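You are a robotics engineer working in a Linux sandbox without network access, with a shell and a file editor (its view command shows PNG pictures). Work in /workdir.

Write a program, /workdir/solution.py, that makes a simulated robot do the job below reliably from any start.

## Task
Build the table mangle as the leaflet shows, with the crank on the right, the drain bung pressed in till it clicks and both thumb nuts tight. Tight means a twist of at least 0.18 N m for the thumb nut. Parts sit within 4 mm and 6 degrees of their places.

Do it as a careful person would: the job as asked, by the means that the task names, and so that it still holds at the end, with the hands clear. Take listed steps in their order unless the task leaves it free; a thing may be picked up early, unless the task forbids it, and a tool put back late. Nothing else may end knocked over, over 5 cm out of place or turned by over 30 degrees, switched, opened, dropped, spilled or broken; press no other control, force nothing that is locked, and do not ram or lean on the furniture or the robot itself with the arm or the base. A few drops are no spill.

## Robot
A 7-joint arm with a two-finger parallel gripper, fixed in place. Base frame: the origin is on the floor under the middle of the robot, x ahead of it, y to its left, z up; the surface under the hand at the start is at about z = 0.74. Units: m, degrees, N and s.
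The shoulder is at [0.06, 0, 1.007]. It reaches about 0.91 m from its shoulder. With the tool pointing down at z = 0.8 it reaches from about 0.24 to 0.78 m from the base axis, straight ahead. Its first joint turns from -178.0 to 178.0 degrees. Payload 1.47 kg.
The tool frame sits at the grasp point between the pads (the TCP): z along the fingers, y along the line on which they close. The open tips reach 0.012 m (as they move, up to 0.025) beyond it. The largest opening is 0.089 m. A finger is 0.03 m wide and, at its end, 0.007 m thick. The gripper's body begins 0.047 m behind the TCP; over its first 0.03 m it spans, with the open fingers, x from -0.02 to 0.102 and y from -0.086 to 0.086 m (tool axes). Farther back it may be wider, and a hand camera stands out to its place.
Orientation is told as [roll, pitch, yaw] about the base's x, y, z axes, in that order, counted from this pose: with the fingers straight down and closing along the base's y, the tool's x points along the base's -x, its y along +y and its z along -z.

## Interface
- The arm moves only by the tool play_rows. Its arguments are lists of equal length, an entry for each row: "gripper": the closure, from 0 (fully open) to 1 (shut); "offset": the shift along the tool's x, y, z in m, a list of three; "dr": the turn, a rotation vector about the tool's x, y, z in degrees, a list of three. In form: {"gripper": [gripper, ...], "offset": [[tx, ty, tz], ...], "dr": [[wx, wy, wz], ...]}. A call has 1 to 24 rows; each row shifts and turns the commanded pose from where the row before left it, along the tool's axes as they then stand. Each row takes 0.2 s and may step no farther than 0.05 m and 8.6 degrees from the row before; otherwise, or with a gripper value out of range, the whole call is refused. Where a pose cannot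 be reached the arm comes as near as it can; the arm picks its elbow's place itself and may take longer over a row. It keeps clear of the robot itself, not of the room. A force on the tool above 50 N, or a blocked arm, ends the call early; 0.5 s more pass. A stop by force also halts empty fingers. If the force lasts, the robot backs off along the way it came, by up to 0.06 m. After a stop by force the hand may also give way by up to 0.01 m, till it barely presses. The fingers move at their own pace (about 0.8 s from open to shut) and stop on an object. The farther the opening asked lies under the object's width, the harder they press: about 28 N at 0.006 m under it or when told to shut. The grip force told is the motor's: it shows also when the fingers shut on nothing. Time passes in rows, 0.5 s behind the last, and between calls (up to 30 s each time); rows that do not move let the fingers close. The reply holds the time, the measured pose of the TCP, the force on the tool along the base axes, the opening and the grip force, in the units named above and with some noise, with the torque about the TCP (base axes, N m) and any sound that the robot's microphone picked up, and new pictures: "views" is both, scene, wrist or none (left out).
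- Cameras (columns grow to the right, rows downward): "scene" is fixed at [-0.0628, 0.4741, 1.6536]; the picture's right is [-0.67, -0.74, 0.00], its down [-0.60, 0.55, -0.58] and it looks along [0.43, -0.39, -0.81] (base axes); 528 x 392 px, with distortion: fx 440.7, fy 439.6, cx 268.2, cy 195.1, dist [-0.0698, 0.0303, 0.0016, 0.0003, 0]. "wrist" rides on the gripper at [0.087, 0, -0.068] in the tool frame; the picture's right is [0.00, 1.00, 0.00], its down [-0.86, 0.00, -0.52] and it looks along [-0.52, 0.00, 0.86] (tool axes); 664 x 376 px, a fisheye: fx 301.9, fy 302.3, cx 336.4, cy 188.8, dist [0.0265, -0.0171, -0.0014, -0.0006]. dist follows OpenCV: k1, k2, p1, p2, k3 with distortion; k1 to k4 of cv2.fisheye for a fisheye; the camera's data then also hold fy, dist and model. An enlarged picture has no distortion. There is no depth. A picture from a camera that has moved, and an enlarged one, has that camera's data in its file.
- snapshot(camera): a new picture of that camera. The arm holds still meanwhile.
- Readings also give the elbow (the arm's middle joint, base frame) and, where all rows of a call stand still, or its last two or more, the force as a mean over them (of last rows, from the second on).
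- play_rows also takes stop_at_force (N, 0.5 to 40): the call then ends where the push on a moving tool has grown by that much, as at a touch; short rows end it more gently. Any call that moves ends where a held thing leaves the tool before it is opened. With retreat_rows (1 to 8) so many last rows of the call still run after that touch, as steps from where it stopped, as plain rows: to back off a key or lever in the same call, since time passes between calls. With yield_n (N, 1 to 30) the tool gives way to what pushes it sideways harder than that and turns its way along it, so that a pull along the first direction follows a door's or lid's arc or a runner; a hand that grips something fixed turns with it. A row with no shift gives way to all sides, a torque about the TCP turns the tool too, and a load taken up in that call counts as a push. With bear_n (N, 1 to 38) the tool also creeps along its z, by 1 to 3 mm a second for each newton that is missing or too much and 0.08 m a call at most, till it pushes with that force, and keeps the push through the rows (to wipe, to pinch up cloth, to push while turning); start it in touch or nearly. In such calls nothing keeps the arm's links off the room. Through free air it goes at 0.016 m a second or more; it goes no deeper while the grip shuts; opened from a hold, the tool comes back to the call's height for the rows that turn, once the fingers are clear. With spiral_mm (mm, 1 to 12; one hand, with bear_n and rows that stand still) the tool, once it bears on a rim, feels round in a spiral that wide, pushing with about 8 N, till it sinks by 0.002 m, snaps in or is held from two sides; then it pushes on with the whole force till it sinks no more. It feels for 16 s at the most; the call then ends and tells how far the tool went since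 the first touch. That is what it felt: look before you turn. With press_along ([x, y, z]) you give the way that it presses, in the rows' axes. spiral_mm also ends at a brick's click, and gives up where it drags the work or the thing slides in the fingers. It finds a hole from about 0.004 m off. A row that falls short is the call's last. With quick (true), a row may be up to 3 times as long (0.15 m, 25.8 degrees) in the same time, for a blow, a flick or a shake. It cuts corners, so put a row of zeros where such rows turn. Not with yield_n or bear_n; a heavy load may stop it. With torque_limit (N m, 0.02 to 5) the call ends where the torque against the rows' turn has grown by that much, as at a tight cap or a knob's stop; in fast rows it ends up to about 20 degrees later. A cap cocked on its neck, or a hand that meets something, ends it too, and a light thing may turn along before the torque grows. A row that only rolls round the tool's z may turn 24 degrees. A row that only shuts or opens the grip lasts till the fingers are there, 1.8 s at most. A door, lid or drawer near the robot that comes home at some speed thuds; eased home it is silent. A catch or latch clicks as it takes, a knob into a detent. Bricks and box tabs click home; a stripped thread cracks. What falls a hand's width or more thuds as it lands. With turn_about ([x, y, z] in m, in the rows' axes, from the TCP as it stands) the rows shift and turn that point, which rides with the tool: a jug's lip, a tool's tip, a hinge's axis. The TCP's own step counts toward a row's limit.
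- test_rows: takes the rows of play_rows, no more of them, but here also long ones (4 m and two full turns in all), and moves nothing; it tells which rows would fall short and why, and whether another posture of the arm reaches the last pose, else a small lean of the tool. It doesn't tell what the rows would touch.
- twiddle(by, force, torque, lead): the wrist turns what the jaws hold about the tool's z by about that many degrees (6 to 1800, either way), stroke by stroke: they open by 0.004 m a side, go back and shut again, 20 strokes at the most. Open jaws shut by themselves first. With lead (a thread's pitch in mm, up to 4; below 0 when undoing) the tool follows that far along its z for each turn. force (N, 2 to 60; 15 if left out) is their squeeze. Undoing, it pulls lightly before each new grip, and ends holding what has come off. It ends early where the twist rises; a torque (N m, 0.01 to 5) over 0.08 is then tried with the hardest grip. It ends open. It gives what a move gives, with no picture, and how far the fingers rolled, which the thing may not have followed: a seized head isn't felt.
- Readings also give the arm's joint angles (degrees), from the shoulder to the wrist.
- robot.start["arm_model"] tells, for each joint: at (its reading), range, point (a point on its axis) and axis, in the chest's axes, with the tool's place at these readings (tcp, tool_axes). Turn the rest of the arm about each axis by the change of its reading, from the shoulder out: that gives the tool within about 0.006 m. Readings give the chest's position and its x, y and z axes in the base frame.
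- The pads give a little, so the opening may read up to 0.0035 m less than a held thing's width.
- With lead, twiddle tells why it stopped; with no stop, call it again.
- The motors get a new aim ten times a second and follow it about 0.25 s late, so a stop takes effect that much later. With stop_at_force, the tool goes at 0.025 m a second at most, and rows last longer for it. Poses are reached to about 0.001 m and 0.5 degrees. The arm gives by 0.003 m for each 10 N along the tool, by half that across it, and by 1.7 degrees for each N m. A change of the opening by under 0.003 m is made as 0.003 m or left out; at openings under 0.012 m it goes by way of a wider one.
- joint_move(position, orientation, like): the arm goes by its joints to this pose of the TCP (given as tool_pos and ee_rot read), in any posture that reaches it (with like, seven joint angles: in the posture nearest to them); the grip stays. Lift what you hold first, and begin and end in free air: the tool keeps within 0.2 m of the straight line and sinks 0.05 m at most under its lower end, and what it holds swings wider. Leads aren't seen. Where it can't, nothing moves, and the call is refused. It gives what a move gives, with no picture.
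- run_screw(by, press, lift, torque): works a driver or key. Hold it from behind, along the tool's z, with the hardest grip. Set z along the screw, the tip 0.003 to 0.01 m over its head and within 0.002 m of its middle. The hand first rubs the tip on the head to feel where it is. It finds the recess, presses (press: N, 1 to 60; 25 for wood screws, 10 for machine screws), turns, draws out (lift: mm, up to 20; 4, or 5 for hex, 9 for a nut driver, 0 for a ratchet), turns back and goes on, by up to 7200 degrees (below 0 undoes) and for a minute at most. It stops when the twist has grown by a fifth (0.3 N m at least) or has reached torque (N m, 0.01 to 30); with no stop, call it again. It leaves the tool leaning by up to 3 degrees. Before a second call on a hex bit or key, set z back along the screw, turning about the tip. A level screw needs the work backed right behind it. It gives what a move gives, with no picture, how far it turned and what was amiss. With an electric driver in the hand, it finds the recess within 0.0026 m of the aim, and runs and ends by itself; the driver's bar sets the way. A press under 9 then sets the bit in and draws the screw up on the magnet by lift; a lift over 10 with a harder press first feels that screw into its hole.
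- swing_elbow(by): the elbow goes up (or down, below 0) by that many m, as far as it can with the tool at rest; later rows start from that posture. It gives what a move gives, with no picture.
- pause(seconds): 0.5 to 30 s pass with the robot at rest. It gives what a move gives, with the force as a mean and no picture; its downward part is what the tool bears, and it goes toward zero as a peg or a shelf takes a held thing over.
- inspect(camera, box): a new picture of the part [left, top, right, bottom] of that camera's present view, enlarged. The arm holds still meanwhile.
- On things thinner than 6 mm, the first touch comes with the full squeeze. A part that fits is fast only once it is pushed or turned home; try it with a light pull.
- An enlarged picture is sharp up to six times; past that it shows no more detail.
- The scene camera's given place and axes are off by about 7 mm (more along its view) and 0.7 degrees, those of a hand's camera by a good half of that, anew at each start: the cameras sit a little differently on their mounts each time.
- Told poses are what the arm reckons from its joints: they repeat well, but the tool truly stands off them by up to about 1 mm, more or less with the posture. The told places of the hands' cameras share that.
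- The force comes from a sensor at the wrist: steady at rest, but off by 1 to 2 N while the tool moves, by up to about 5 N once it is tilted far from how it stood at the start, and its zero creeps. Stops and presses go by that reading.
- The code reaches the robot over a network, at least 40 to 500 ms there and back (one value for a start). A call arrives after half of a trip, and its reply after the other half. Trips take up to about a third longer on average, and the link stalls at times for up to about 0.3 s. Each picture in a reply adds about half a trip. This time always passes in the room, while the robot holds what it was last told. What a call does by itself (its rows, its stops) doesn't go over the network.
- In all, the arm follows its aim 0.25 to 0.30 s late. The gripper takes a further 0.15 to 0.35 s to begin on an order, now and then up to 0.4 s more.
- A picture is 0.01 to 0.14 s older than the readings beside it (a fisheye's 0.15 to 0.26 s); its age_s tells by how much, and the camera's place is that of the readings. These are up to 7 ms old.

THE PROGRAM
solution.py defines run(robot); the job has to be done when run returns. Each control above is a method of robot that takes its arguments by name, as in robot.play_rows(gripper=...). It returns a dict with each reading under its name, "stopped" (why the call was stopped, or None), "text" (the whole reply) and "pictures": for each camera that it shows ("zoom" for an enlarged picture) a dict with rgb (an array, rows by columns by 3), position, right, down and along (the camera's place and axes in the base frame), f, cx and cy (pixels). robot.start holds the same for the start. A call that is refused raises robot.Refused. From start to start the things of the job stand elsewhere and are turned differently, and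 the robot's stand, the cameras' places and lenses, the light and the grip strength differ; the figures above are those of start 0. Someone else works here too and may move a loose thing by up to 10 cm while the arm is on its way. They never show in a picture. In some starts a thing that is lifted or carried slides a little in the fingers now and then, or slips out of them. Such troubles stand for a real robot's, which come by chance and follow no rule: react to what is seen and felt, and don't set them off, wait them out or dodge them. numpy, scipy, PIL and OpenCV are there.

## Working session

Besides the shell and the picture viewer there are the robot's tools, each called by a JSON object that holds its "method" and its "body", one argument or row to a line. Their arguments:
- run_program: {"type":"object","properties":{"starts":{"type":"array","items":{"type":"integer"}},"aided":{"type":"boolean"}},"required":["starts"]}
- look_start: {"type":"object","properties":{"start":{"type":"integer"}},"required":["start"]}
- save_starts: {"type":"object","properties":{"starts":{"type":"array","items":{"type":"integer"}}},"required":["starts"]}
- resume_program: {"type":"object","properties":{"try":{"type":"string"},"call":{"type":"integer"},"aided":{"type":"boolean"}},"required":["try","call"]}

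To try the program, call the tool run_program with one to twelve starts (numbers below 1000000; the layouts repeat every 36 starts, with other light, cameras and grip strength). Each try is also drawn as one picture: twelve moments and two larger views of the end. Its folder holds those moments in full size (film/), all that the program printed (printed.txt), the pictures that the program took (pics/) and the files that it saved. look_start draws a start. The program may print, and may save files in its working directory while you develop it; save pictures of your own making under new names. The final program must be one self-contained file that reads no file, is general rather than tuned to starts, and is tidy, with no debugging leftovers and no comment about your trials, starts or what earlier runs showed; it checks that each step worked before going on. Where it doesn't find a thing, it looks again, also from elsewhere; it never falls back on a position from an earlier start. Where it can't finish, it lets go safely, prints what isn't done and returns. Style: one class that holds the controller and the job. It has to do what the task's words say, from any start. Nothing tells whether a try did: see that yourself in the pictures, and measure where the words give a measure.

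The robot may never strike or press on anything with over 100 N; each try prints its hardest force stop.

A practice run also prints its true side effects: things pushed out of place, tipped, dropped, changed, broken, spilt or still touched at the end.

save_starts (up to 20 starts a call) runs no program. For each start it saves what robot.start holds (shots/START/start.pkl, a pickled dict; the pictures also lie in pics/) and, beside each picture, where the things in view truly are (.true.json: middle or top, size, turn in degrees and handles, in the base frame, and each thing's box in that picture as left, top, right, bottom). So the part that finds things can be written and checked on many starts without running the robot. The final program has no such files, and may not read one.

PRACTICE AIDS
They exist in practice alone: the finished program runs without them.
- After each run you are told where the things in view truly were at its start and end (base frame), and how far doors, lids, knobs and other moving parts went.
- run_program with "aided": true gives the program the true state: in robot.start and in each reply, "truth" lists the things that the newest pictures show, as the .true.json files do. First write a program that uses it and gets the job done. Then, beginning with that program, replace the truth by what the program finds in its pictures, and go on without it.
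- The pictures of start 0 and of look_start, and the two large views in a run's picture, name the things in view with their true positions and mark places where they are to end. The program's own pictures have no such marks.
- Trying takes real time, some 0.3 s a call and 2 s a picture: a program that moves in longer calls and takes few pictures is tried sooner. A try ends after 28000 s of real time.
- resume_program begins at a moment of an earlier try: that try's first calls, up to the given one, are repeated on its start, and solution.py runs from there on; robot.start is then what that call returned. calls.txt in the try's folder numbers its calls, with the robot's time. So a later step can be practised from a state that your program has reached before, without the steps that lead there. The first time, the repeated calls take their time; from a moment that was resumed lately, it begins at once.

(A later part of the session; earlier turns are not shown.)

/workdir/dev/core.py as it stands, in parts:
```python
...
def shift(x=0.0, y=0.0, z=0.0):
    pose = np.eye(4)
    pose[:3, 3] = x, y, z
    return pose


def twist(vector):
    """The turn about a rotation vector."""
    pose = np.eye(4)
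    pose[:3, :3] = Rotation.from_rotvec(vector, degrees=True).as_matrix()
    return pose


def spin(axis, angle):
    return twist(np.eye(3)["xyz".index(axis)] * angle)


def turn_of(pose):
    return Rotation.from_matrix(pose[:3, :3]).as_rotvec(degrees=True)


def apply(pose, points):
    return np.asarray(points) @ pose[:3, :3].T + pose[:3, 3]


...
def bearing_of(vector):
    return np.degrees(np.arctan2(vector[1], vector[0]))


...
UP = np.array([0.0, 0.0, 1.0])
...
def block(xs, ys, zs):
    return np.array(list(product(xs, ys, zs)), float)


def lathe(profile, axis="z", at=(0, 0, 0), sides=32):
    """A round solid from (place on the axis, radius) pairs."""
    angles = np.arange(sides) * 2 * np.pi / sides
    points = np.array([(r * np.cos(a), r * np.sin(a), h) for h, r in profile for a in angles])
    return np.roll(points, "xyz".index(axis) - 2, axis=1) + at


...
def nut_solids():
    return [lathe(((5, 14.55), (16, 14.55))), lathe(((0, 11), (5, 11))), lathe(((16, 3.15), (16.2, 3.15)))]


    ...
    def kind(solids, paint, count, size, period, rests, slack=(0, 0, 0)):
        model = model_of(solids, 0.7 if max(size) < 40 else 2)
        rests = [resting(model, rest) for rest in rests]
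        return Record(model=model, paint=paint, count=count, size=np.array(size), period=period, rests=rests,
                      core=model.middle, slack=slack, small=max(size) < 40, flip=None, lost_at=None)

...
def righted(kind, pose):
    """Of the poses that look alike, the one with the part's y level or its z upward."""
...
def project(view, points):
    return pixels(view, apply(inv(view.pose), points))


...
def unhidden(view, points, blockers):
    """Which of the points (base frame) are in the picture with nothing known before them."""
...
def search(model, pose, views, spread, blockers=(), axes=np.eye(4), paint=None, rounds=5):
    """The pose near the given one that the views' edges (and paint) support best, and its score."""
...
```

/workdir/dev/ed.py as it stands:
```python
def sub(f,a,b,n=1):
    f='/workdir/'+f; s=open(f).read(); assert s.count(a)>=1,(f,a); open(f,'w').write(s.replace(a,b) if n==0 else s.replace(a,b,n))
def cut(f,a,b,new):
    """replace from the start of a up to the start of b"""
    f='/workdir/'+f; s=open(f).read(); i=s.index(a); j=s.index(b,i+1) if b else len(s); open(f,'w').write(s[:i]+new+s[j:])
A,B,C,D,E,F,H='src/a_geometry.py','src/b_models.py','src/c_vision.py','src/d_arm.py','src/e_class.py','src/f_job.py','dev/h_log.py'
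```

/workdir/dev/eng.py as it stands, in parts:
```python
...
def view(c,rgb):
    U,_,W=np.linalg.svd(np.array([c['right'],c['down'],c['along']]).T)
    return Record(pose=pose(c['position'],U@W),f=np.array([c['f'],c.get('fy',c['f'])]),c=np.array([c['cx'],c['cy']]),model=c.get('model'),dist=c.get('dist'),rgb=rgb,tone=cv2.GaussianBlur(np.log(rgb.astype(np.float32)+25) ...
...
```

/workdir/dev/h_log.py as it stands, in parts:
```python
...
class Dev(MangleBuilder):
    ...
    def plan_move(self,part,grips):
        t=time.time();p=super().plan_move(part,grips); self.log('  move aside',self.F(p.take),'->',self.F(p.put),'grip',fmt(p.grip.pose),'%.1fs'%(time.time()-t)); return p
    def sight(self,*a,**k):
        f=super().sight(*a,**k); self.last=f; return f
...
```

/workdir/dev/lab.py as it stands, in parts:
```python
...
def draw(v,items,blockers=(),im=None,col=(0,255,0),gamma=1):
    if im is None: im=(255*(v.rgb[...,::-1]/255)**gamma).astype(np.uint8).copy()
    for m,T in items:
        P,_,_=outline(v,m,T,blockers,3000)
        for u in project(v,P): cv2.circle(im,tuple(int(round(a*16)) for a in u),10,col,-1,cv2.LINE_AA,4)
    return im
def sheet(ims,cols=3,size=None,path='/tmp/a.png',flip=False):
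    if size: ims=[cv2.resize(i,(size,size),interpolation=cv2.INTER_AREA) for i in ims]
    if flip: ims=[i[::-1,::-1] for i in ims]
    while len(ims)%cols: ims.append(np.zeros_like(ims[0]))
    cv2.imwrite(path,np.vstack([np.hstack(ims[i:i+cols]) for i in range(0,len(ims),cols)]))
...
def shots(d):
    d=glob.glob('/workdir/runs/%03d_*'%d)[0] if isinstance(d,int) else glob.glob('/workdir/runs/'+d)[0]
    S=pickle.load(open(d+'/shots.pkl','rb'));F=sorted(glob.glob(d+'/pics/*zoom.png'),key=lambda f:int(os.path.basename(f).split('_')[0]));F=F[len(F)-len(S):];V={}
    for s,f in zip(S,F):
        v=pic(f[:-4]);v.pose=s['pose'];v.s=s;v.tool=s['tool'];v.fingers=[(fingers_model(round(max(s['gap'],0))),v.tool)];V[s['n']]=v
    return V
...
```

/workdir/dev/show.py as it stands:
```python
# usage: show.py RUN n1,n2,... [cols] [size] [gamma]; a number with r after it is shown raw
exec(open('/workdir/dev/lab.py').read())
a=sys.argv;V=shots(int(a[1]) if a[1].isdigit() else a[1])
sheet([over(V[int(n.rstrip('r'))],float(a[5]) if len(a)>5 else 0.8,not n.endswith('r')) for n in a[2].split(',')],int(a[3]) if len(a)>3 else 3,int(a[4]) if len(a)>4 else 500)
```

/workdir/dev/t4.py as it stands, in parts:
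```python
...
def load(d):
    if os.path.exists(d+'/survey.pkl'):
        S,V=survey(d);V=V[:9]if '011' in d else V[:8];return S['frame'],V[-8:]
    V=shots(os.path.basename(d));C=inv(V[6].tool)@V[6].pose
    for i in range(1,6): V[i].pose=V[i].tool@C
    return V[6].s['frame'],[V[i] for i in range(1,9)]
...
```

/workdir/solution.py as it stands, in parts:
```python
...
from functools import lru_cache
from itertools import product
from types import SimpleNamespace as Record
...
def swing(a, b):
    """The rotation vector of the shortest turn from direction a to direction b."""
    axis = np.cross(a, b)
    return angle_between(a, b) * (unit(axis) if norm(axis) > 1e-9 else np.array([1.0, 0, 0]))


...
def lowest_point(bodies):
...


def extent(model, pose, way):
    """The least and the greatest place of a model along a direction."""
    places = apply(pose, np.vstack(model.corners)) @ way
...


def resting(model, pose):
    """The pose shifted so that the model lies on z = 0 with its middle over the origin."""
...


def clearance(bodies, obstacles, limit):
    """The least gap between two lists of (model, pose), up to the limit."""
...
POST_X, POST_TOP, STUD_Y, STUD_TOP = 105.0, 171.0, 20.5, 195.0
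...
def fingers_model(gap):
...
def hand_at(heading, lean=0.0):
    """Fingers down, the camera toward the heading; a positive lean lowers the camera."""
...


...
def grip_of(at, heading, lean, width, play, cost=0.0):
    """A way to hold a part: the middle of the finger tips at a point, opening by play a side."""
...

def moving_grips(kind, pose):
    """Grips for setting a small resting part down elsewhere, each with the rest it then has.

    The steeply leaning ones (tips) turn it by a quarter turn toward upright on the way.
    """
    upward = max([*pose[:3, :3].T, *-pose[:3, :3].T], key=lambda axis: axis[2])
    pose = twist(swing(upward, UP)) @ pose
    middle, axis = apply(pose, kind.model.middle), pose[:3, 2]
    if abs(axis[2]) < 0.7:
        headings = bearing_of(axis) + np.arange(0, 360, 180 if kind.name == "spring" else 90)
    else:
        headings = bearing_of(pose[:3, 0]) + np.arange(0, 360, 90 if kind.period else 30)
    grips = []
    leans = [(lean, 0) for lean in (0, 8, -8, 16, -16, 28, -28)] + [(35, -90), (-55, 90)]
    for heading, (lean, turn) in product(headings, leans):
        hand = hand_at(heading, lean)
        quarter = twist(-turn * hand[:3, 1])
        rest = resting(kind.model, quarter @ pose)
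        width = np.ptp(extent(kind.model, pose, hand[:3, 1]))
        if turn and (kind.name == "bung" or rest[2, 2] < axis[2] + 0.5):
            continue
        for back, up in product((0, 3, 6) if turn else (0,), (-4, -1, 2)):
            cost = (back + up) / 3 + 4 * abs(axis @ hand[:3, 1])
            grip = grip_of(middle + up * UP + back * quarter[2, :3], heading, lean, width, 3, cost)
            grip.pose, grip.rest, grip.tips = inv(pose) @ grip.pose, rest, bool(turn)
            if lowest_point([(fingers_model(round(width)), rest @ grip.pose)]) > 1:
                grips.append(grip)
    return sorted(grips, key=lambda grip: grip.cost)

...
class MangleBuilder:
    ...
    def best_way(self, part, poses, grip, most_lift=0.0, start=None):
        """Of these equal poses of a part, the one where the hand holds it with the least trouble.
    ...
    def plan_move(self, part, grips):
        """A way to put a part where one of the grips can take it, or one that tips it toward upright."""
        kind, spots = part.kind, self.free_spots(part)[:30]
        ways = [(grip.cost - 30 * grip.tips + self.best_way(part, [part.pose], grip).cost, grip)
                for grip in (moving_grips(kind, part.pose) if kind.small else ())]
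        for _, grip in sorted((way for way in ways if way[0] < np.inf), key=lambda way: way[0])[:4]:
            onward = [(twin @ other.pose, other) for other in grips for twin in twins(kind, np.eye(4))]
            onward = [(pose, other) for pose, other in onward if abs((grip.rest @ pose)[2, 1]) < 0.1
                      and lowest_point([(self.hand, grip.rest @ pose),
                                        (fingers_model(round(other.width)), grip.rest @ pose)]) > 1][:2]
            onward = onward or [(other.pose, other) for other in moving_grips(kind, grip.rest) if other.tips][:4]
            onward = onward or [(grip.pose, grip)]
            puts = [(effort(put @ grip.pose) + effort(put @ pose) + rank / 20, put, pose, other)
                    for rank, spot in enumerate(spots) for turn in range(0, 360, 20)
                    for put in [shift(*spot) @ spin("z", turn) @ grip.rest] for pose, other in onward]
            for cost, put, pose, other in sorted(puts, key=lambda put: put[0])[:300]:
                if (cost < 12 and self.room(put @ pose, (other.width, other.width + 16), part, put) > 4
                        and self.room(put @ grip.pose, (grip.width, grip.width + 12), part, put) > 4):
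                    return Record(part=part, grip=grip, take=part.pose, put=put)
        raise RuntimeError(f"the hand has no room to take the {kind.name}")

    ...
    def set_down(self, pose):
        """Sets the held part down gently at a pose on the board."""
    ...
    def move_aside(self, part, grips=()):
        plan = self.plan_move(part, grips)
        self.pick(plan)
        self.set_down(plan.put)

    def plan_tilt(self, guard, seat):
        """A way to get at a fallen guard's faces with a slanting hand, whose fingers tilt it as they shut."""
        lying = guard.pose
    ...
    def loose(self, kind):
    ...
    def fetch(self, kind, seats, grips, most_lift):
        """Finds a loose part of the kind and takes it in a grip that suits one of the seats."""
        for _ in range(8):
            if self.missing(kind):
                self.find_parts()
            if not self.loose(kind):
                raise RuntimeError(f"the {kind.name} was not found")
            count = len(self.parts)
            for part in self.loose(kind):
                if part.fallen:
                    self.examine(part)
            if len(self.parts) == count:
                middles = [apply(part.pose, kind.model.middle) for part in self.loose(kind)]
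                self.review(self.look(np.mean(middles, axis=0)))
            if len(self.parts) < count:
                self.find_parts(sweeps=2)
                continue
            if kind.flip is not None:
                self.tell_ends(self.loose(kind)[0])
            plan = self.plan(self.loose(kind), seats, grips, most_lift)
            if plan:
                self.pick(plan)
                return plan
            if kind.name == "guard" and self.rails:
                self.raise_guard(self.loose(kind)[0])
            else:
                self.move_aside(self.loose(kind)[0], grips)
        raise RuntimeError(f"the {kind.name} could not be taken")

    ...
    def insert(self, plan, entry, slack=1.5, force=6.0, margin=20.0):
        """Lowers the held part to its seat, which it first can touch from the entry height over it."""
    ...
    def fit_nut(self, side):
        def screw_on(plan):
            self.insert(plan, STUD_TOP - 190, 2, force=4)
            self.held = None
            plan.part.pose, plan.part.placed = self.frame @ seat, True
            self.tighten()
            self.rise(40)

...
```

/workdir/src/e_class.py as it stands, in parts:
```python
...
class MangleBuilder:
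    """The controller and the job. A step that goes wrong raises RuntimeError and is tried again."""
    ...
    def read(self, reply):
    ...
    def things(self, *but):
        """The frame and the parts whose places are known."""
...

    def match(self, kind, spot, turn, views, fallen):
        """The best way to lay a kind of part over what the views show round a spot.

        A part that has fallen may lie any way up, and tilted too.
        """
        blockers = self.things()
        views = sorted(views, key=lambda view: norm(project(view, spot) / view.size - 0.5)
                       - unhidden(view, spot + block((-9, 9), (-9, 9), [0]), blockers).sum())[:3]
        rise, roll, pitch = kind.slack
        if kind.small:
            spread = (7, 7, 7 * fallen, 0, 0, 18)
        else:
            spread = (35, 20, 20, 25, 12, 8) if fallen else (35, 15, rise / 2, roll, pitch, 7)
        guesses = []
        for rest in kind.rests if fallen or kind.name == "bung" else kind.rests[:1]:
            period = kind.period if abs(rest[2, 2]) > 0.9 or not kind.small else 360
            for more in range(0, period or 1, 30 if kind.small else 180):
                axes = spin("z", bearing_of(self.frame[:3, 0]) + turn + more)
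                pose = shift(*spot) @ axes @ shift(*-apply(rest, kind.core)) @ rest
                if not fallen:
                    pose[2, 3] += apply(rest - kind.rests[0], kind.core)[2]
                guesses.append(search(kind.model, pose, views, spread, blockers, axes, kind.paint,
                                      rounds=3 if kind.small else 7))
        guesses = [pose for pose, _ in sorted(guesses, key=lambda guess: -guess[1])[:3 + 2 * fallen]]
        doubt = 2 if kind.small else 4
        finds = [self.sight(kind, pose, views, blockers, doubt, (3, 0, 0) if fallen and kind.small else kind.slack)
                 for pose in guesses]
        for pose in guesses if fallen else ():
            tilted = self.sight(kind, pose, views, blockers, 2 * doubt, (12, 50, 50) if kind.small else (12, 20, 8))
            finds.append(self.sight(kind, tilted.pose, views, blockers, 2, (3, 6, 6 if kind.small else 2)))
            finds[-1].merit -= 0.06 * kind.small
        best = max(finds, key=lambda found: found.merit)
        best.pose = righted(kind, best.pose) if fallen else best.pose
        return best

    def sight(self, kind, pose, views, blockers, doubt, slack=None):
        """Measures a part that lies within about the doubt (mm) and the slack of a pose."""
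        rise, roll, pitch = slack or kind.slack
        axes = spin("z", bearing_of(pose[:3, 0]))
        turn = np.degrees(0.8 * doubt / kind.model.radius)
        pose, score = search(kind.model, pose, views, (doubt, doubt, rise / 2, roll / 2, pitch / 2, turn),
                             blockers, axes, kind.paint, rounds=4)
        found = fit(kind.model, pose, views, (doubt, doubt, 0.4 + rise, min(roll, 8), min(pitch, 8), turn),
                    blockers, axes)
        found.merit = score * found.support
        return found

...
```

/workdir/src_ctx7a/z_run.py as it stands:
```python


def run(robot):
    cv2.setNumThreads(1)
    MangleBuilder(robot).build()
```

```bash
cd /workdir; cat dev/lab.py; cat dev/t5.py; cat dev/build.sh
```

```text
import sys,time,pickle,json,glob,os
exec(''.join(open(f).read() for f in sorted(glob.glob('/workdir/src/[a-y]_*.py'))))
cv2.setNumThreads(1)
def pic(p):
    d=json.load(open(p+'.json'));d['rgb']=cv2.imread(p+'.png')[...,::-1].copy();v=view_of(d);v.told=v.pose;v.rgb=d['rgb'];return v
def survey(d):
    S=pickle.load(open(d+'/survey.pkl','rb'));V=[pic(f[:-4]) for f in sorted(glob.glob(d+'/pics/*zoom.png'))]
    if len(V)>len(S['views']): del V[11]
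    for v,s in zip(V,S['views']):
        v.pose=v.told@S['mount'];v.tool=s['tool'];v.gap=s.get('gap',88.8);v.fingers=[(fingers_model(round(max(v.gap,0))),v.tool)]
    return S,V
def draw(v,items,blockers=(),im=None,col=(0,255,0),gamma=1):
    if im is None: im=(255*(v.rgb[...,::-1]/255)**gamma).astype(np.uint8).copy()
    for m,T in items:
        P,_,_=outline(v,m,T,blockers,3000)
        for u in project(v,P): cv2.circle(im,tuple(int(round(a*16)) for a in u),10,col,-1,cv2.LINE_AA,4)
    return im
def sheet(ims,cols=3,size=None,path='/tmp/a.png',flip=False):
    if size: ims=[cv2.resize(i,(size,size),interpolation=cv2.INTER_AREA) for i in ims]
    if flip: ims=[i[::-1,::-1] for i in ims]
    while len(ims)%cols: ims.append(np.zeros_like(ims[0]))
    cv2.imwrite(path,np.vstack([np.hstack(ims[i:i+cols]) for i in range(0,len(ims),cols)]))
NAMES={'drip pan':'pan','crank roller':'crank roller','plain roller':'plain roller','bronze bearing':'bearing','pressure block':'block','pressure spring':'spring','top bar':'bar','splash guard':'guard','thumb nut':'nut','drain bung':'bung'}
def truth(n):
    t={(x['name'],tuple(x['centre'])):x for c in ('scene','wrist') for x in json.load(open(f'/workdir/shots/{n%36}/pics/000_{c}.true.json'))['things']}
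    return [dict(x,name=NAMES[x['name']],c=np.array(x['centre'])*1000) for x in t.values() if x['name'] in NAMES]
def runs(): return [(int(d.split('start')[1]),d) for d in sorted(glob.glob('/workdir/runs/01[01]_*'))]
def shots(d):
    d=glob.glob('/workdir/runs/%03d_*'%d)[0] if isinstance(d,int) else glob.glob('/workdir/runs/'+d)[0]
    S=pickle.load(open(d+'/shots.pkl','rb'));F=sorted(glob.glob(d+'/pics/*zoom.png'),key=lambda f:int(os.path.basename(f).split('_')[0]));F=F[len(F)-len(S):];V={}
    for s,f in zip(S,F):
        v=pic(f[:-4]);v.pose=s['pose'];v.s=s;v.tool=s['tool'];v.fingers=[(fingers_model(round(max(s['gap'],0))),v.tool)];V[s['n']]=v
    return V
_K={}
def K():
    if not _K: _K.update(kit()); _K['frame']=model_of(frame_solids(),2)
    return _K
def over(v,gamma=0.8,lines=True):
    s=v.s;k=K();items=[(k['frame'],s['frame'])]+[(k[n].model,p) for n,p,_ in s['parts']]
    held=[(k[s['held'][0]].model,s['tool']@s['held'][1])] if s['held'] else []
    im=draw(v,[],gamma=gamma)
    if lines:
        for i,it in enumerate(items+held): im=draw(v,[it],[o for j,o in enumerate(items+held) if j!=i],im,(0,255,0) if i<len(items) else (0,255,255))
    cv2.putText(im,str(s['n']),(5,22),0,0.8,(255,0,255),2);return im
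# offline planner test on the true layouts
exec(open('/workdir/dev/lab.py').read())
class Stop(Exception): pass
def layout(b,n):
    T={x['name']:x for c in ('scene','wrist') for x in json.load(open(f'/workdir/shots/{n}/pics/000_{c}.true.json'))['things']}
    if 'mangle frame' in T:
        f=T['mangle frame'];yaw=f['yaw'];c=np.array(f['centre'])*1000
        if abs(wrap(yaw+90-bearing_of(c)))>90: yaw+=180
        b.frame=shift(c[0],c[1],749)@spin('z',yaw)@shift(y=-4)
    else: b.frame=b.spot_frame(view_of(b.robot.start['pictures']['scene']));yaw=bearing_of(b.frame[:3,0])
    b.parts=[]
    for x in truth(n):
        k=b.kinds[x['name']];r=k.rests[1] if x['name']=='bung' and x['tilt']>45 else k.rests[0];y=x['yaw']
        if 'roller' in x['name']: y=yaw+(180 if FLIP and 'crank' in x['name'] else 0)
        if x['name']=='bung': y+=90+180*FLIP
        if x['name']=='pan': y+=180*FLIP
        p=spin('z',y)@r;z=x['c'][2]-749-apply(p,k.model.middle)[2]
        if x['name']=='crank roller': z=4
        b.parts.append(Record(kind=k,pose=shift(x['c'][0],x['c'][1],749+max(z,0))@p,placed=False,fallen=False))
class B(MangleBuilder):
    def move_aside(s,part,grips=()):
        try: part.pose=s.plan_move(part,grips).put;out.append('(aside %s)'%part.kind.name)
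        except RuntimeError: out.append('(aside FAIL)')
    def install(s,name,seat,grips,put,most_lift=0,aims=None):
        k=s.kinds[name];t=time.time()
        if not s.loose(k): out.append(name[:3]+':none');s.parts.append(Record(kind=k,pose=s.frame@seat,placed=True));raise Stop
        p=s.plan(s.loose(k),aims or [seat],grips,most_lift);note=''
        for _ in range(3):
            if p: break
            try:
                m=s.plan_move(s.loose(k)[0],grips);m.part.pose=m.put;note+='+'
                p=s.plan(s.loose(k),aims or [seat],grips,most_lift)
            except RuntimeError: break
        out.append(name[:3]+note+(':%.0f'%p.cost if p else ':FAIL'))
        part=p.part if p else s.loose(k)[0];part.pose=s.frame@seat@spin('x',-70*(name=='crank roller'));part.placed=True
        raise Stop
for n in eval(sys.argv[1]) if __name__=='__main__' else ():
  for FLIP in (0,1):
    class R: start=pickle.load(open(f'/workdir/shots/{n}/start.pkl','rb'))
    b=B(R);layout(b,n);out=[];t=time.time()
    for name,step,args in b.steps()[:5 if FLIP else 99]:
        try: step(*args)
        except Stop: pass
    print(n,FLIP,round(time.time()-t),*(out if not FLIP else [out[i] for i in (0,1,4)]),flush=True)
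#!/bin/bash
# usage: build.sh harness.py  (no argument: the final program)
cd /workdir; cat src/[a-y]_*.py > dev/core.py
if [ -n "$1" ]; then cat dev/core.py dev/$1 > solution.py; else cat dev/core.py src/z_run.py > solution.py; fi
python3 -m py_compile solution.py && python3 -m pyflakes solution.py 2>/dev/null | head; wc -l solution.py
```

```bash
cd /workdir; cat >> dev/lab.py <<'E'
def builder(v,without=None,near=None):
    """a builder with the world as it was at shot v; drops the loose part of that kind nearest to near (frame coords)"""
    class R: start=pickle.load(open('/workdir/shots/0/start.pkl','rb'))
    b=MangleBuilder(R);b.frame=v.s['frame']
    b.parts=[Record(kind=b.kinds[n],pose=p,placed=pl,fallen=False,views=[]) for n,p,pl in v.s['parts']]
    if without:
        b.parts=[p for p in b.parts if not(p.kind.name==without and not p.placed and norm((inv(b.frame)@p.pose)[:2,3]-near[:2])<60)]
    return b
def fmt(T): return '[%s | %s]'%(' '.join('%.1f'%x for x in T[:3,3]),' '.join('%.1f'%x for x in turn_of(T)))
E
cat > dev/t11.py <<'E'
# usage: t11.py RUN kind n1,n2,n3 x y z : rerun the fallen match
exec(open('/workdir/dev/lab.py').read())
a=sys.argv;V=shots(a[1]);vs=[V[int(n)] for n in a[3].split(',')];near=np.array([float(x) for x in a[4:7]])
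b=builder(vs[-1],a[2],near);k=b.kinds[a[2]];t=time.time()
f=b.match(k,apply(b.frame,near),float(a[7]) if len(a)>7 else 0,vs,True);T=inv(b.frame)@f.pose
print('merit %.2f sup %.2f'%(f.merit,f.support),fmt(T),'middle',apply(T,k.model.middle).round(1),'z axis',T[:3,2].round(2),'%.1fs'%(time.time()-t))
sheet([draw(v,[(k.model,f.pose)],b.things(),gamma=0.8) for v in vs],3,500)
E
python3 dev/t11.py 029_start23 nut 108,109,110 -53.5 78 9.4;python3 dev/t11.py 029_start23 nut 104,105,106,107 -53.5 78 9.4; python3 dev/show.py 029_start23 104r,105r,106r,108r,109r,110r 3 520
```

```text
merit 0.39 sup 0.51 [-56.9 82.0 1.8 | 14.6 -9.6 112.6] middle [-56.1  80.1   9.6] z axis [ 0.1  -0.23  0.97] 1.4s
merit 0.88 sup 0.85 [-55.5 73.0 3.7 | -27.5 -28.9 -84.0] middle [-55.8  77.8  10.3] z axis [-0.03  0.59  0.81] 1.3s
```

View /tmp/a.png

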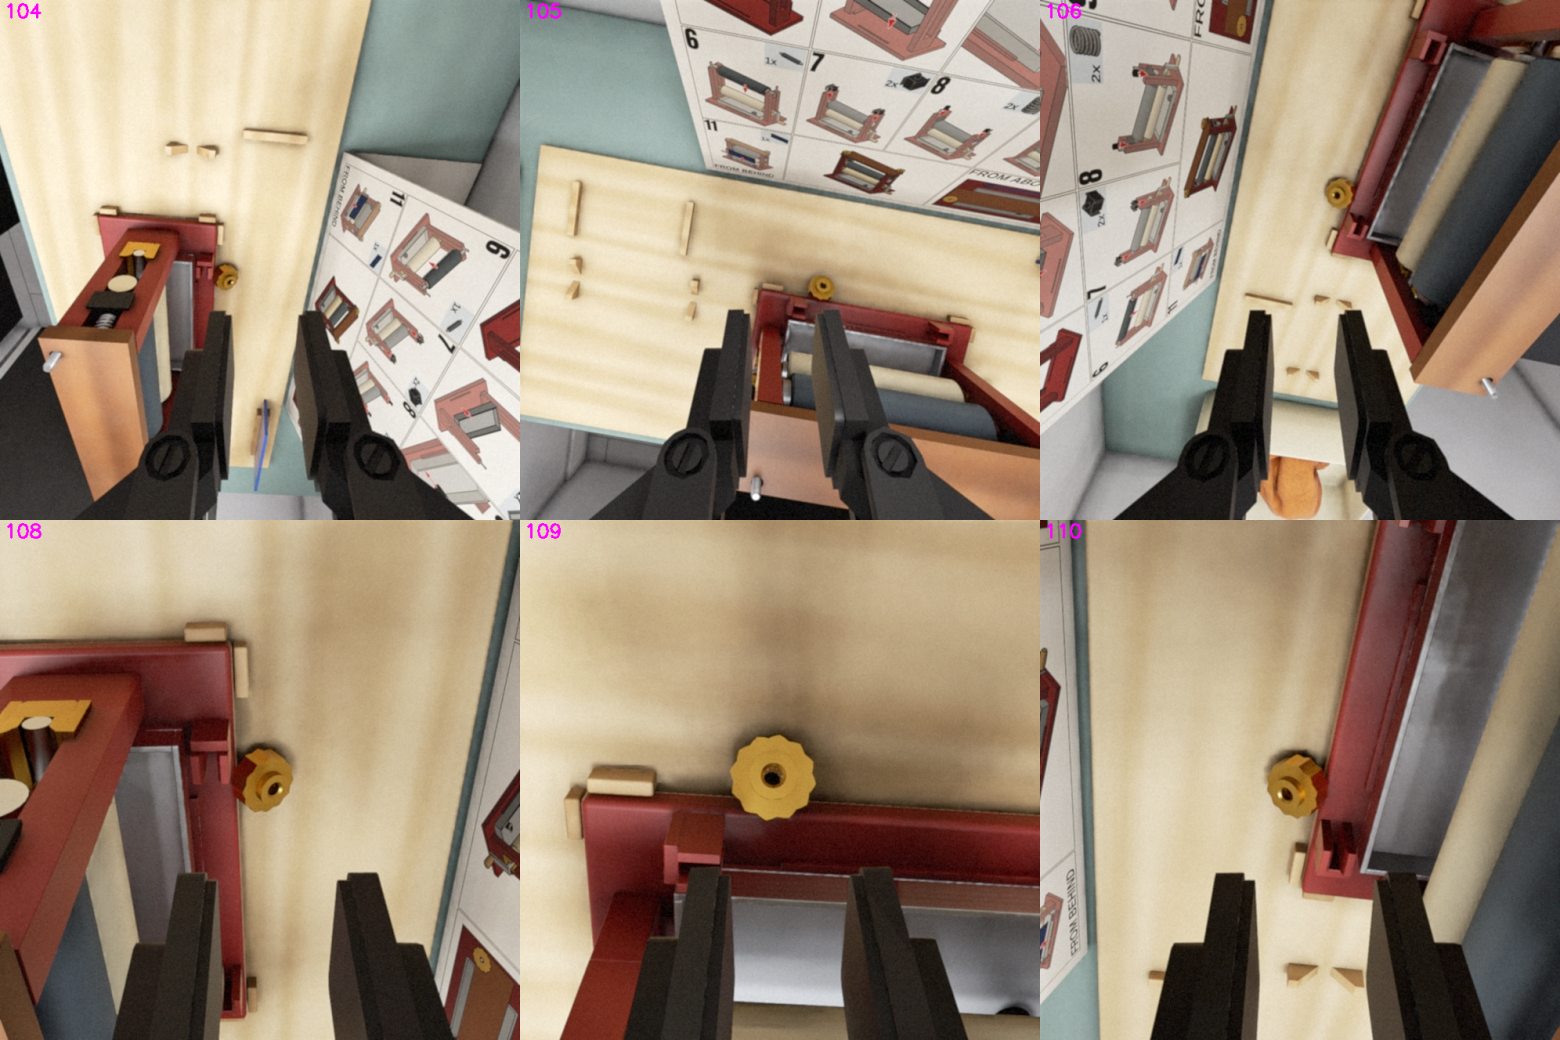

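```bash
cd /workdir; cat > /tmp/e.py <<'E'
exec(open('/workdir/dev/ed.py').read())
sub(B,"return [lathe(((5, 14.55), (16, 14.55))), lathe(((0, 11), (5, 11))), lathe(((16, 3.15), (16.2, 3.15)))]",
"""return [lathe(((5, 14.55), (16, 14.55))), lathe(((0.2, 7.3), (5, 7.3))),
            lathe(((16, 3.15), (16.2, 3.15))), lathe(((0, 3.8), (0.2, 3.8)))]""")
cut(E,"    def match(","    def sight(",'''    def match(self, kind, spot, turn, views, fallen):
        """The best way to lay a kind of part over what the views show round a spot.

        A part that has fallen may lie any way up, and tilted too.
        """
        blockers = self.things()
        views = sorted(views, key=lambda view: norm(project(view, spot) / view.size - 0.5)
                       - unhidden(view, spot + block((-9, 9), (-9, 9), [0]), blockers).sum())[:3]
        axes = spin("z", bearing_of(self.frame[:3, 0]) + turn)

        def likeliest(poses, spread, count):
            guesses = [search(kind.model, pose, views, spread, blockers, axes, kind.paint, 3 if kind.small else 7)
                       for pose in poses]
            return [pose for pose, _ in sorted(guesses, key=lambda guess: -guess[1])[:count]]

        poses = []
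        for rest in kind.rests if fallen or kind.name == "bung" else kind.rests[:1]:
            period = kind.period if abs(rest[2, 2]) > 0.9 or not kind.small else 360
            rise = 0 if fallen else apply(rest - kind.rests[0], kind.core)[2]
            poses += [shift(*spot + rise * UP) @ axes @ spin("z", more) @ shift(*-apply(rest, kind.core)) @ rest
                      for more in range(0, period or 1, 30 if kind.small else 180)]
        rise, roll, pitch = kind.slack
        if kind.small:
            spread = (7, 7, 7 * fallen, 0, 0, 18)
        else:
            spread = (35, 20, 20, 25, 12, 8) if fallen else (35, 15, rise / 2, roll, pitch, 7)
        guesses = likeliest(poses, spread, 3 + 2 * fallen)
        slack = (3, 0, 0) if fallen and kind.small else kind.slack
        finds = [self.sight(kind, pose, views, blockers, 2 if kind.small else 4, slack) for pose in guesses]
        if fallen:
            if kind.small and max(found.merit for found in finds) > 0.1:
                middle = shift(*apply(guesses[0], kind.core))
                turns = Rotation.random(60 if kind.period == 0 else 150, random_state=0).as_rotvec(degrees=True)
                guesses = likeliest([middle @ twist(turn) @ shift(*-kind.core) for turn in turns],
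                                    (4, 4, 4, 20, 20, 20), 5)
            for pose in guesses:
                tilted = self.sight(kind, pose, views, blockers, *((3, (6, 20, 20)) if kind.small else (8, (12, 20, 8))))
                finds.append(self.sight(kind, tilted.pose, views, blockers, 2, (3, 6, 6 if kind.small else 2)))
                finds[-1].merit -= 0.06 * kind.small
        best = max(finds, key=lambda found: found.merit)
        best.pose = righted(kind, best.pose) if fallen else best.pose
        return best

''')
E
python3 /tmp/e.py; python3 dev/t11.py 029_start23 nut 104,105,106,107 -53.5 78 9.4; python3 dev/t11.py 029_start23 nut 108,109,110 -53.5 78 9.4; python3 - <<'E'
import cv2
im=cv2.imread('/tmp/a.png');cv2.imwrite('/tmp/a.png',cv2.resize(cv2.hconcat([im[180:330,175+500*i:325+500*i] for i in range(3)]),None,fx=3,fy=3,interpolation=cv2.INTER_CUBIC))
E
```

```text
merit 0.93 sup 0.86 [-54.9 73.3 3.2 | -25.1 -28.2 -80.7] middle [-55.5  77.9   9.9] z axis [-0.06  0.56  0.82] 3.1s
merit 0.72 sup 0.72 [-55.9 74.2 3.7 | -26.8 -26.6 -87.5] middle [-55.8  78.7  10.5] z axis [0.   0.56 0.83] 3.3s
```

View /tmp/a.png

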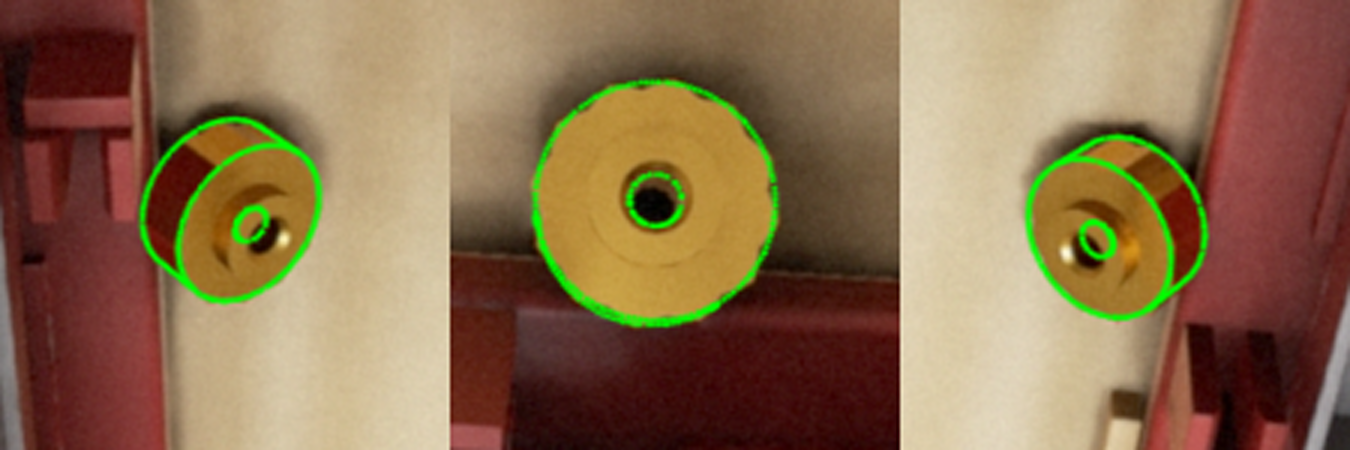

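```bash
cd /workdir; cat > /tmp/e.py <<'E'
exec(open('/workdir/dev/ed.py').read())
sub(B,"lathe(((0.2, 7.3), (5, 7.3)))","lathe(((0.2, 7.9), (5, 7.9)))")
sub(B,"lathe(((0, 3.8), (0.2, 3.8)))","lathe(((0, 4.1), (0.2, 4.1)))")
sub(E,'''                finds[-1].merit -= 0.06 * kind.small
''','''                finds[-1].merit -= 0.06 * kind.small
            for found in finds:
                found.merit -= np.clip(0.06 * (self.hovering(kind, found.pose) - 1.5), 0, 0.2) * kind.small
''')
sub(E,'''    def sight(self''','''    def hovering(self, kind, pose):
        """How far a part at the pose would be from resting on the board, the table or a thing."""
        body = [(kind.model, pose)]
        x, y, _ = apply(inv(self.frame) @ pose, kind.model.middle)
        height = lowest_point(body) - self.frame[2, 3]
        if abs(x) > 385 or y > 172:
            height = min(height, height + 9, key=abs)
        return min(height, abs(clearance(body, self.things(), 10))) if height > 0 else -height

    def sight(self''')
cut(D,"def moving_grips(",None,'''def levelled(pose):
    """The pose turned the least way that brings one of its axes upright."""
    upward = max([*pose[:3, :3].T, *-pose[:3, :3].T], key=lambda axis: axis[2])
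    return twist(swing(upward, UP)) @ pose


def moving_grips(kind, pose):
    """Grips for setting a small part down elsewhere, each with the rest it then has, the best first.

    The steeply leaning ones (tips) turn it by a quarter turn toward upright on the way.
    """
    pose = levelled(pose)
    middle, axis = apply(pose, kind.model.middle), pose[:3, 2]
    if abs(axis[2]) < 0.7:
        headings = bearing_of(axis) + np.arange(0, 360, 180 if kind.name == "spring" else 90)
    else:
        headings = bearing_of(pose[:3, 0]) + np.arange(0, 360, 90 if kind.period else 30)
    grips = []
    leans = [(lean, 0) for lean in (0, 8, -8, 16, -16, 28, -28, 42, -42)] + [(35, -90), (-55, 90)]
    for heading, (lean, turn) in product(headings, leans):
        hand = hand_at(heading, lean)
        quarter = twist(-turn * hand[:3, 1])
        rest = resting(kind.model, quarter @ pose)
        width = np.ptp(extent(kind.model, pose, hand[:3, 1]))
        if turn and (kind.name == "bung" or rest[2, 2] < axis[2] + 0.5):
            continue
        aside = quarter[2, :3] if turn else hand[:3, 0]
        for back, up in product((0, 3, 6) if turn else (0, 6, -6, 11, -11), (-4, -1, 2, 5)):
            cost = (abs(back) + up) / 3 + 4 * abs(axis @ hand[:3, 1]) + 3 * (up > 2) - 30 * bool(turn)
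            grip = grip_of(middle + up * UP + back * aside, heading, lean, width, 3, cost)
            grip.pose, grip.rest, grip.tips = inv(pose) @ grip.pose, rest, bool(turn)
            if lowest_point([(fingers_model(round(width)), rest @ grip.pose)]) > 1:
                grips.append(grip)
    return sorted(grips, key=lambda grip: grip.cost)
''')
sub(E,'''        ways = [(grip.cost - 30 * grip.tips + self.best_way(part, [part.pose], grip).cost, grip)
                for grip in (moving_grips(kind, part.pose) if kind.small else ())]
        for _, grip in sorted((way for way in ways if way[0] < np.inf), key=lambda way: way[0])[:4]:
''','''        ways = ((grip.cost + self.best_way(part, [part.pose], grip).cost, grip)
                for grip in (moving_grips(kind, part.pose) if kind.small else ()))
        for _, grip in sorted(islice((way for way in ways if way[0] < np.inf), 40), key=lambda way: way[0])[:8]:
''')
sub(A,"from itertools import product","from itertools import islice, product")
sub(E,'''        self.set_down(plan.put)

    def plan_tilt''','''        self.set_down(plan.put)
        part.fallen = True

    def plan_tilt''')
sub(E,'''            plan = self.plan(self.loose(kind), seats, grips, most_lift)
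            if plan:''','''            sure = [part for part in self.loose(kind) if kind.name != "nut" or part.pose[2, 2] > 0.97]
            plan = sure and self.plan(sure, seats, grips, most_lift)
            if plan:''')
sub(F,"self.insert(plan, STUD_TOP - 190, 2, force=4)","self.insert(plan, STUD_TOP - 190, 2)")
E
python3 /tmp/e.py; cat > dev/t12.py <<'E'
# offline: plan_move for a part as matched
exec(open('/workdir/dev/t11.py').read())
p=Record(kind=k,pose=f.pose,placed=False,fallen=False,views=[]);b.parts.append(p);t=time.time()
grips = [grip_of((0, 0, 4), 0, 0, 29.5, play, 4 - play) for play in (4, 2.5)]
m=b.plan_move(p,grips);print(fmt(inv(b.frame)@m.put),fmt(m.grip.pose),m.grip.cost,time.time()-t)
E
python3 dev/t12.py 029_start23 nut 108,109,110 -53.5 78 9.4; python3 dev/t5.py "[0,22,25]"; dev/build.sh h_log.py; echo "QUICK=True; DROPS={'*':0.4}" >> solution.py
```

```text
merit 0.72 sup 0.72 [-55.9 74.2 3.7 | -26.8 -26.6 -87.5] middle [-55.8  78.7  10.4] z axis [0.   0.56 0.83] 2.9s
[-60.0 125.0 0.0 | -0.0 0.0 29.5] [5.9 -3.4 33.8 | -42.6 -158.8 -6.0] 3.866666666670458 3.43540358543396
0 0 9 pan:5 bun+:20 bea:8 bea:14 cra:2 pla:2 blo:4 blo:10 spr:11 spr:12 bar:2 nut:2 nut:2 gua:3
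0 1 4 pan:11 bun+:20 cra:12
22 0 14 pan:5 bun+:18 bea:17 bea+:8 (aside spring) cra:2 pla:2 blo:4 blo:3 spr:12 spr:12 bar:6 nut:2 nut:2 gua:7
22 1 8 pan:11 bun:21 (aside spring)
25 0 10 pan:5 bun+:18 bea:8 bea:9 cra:2 pla:2 blo:4 blo:4 spr:12 spr:12 bar:2 nut:2 nut:2 gua:3
25 1 5 pan:11 bun+:18 cra:11
1868 solution.py
```

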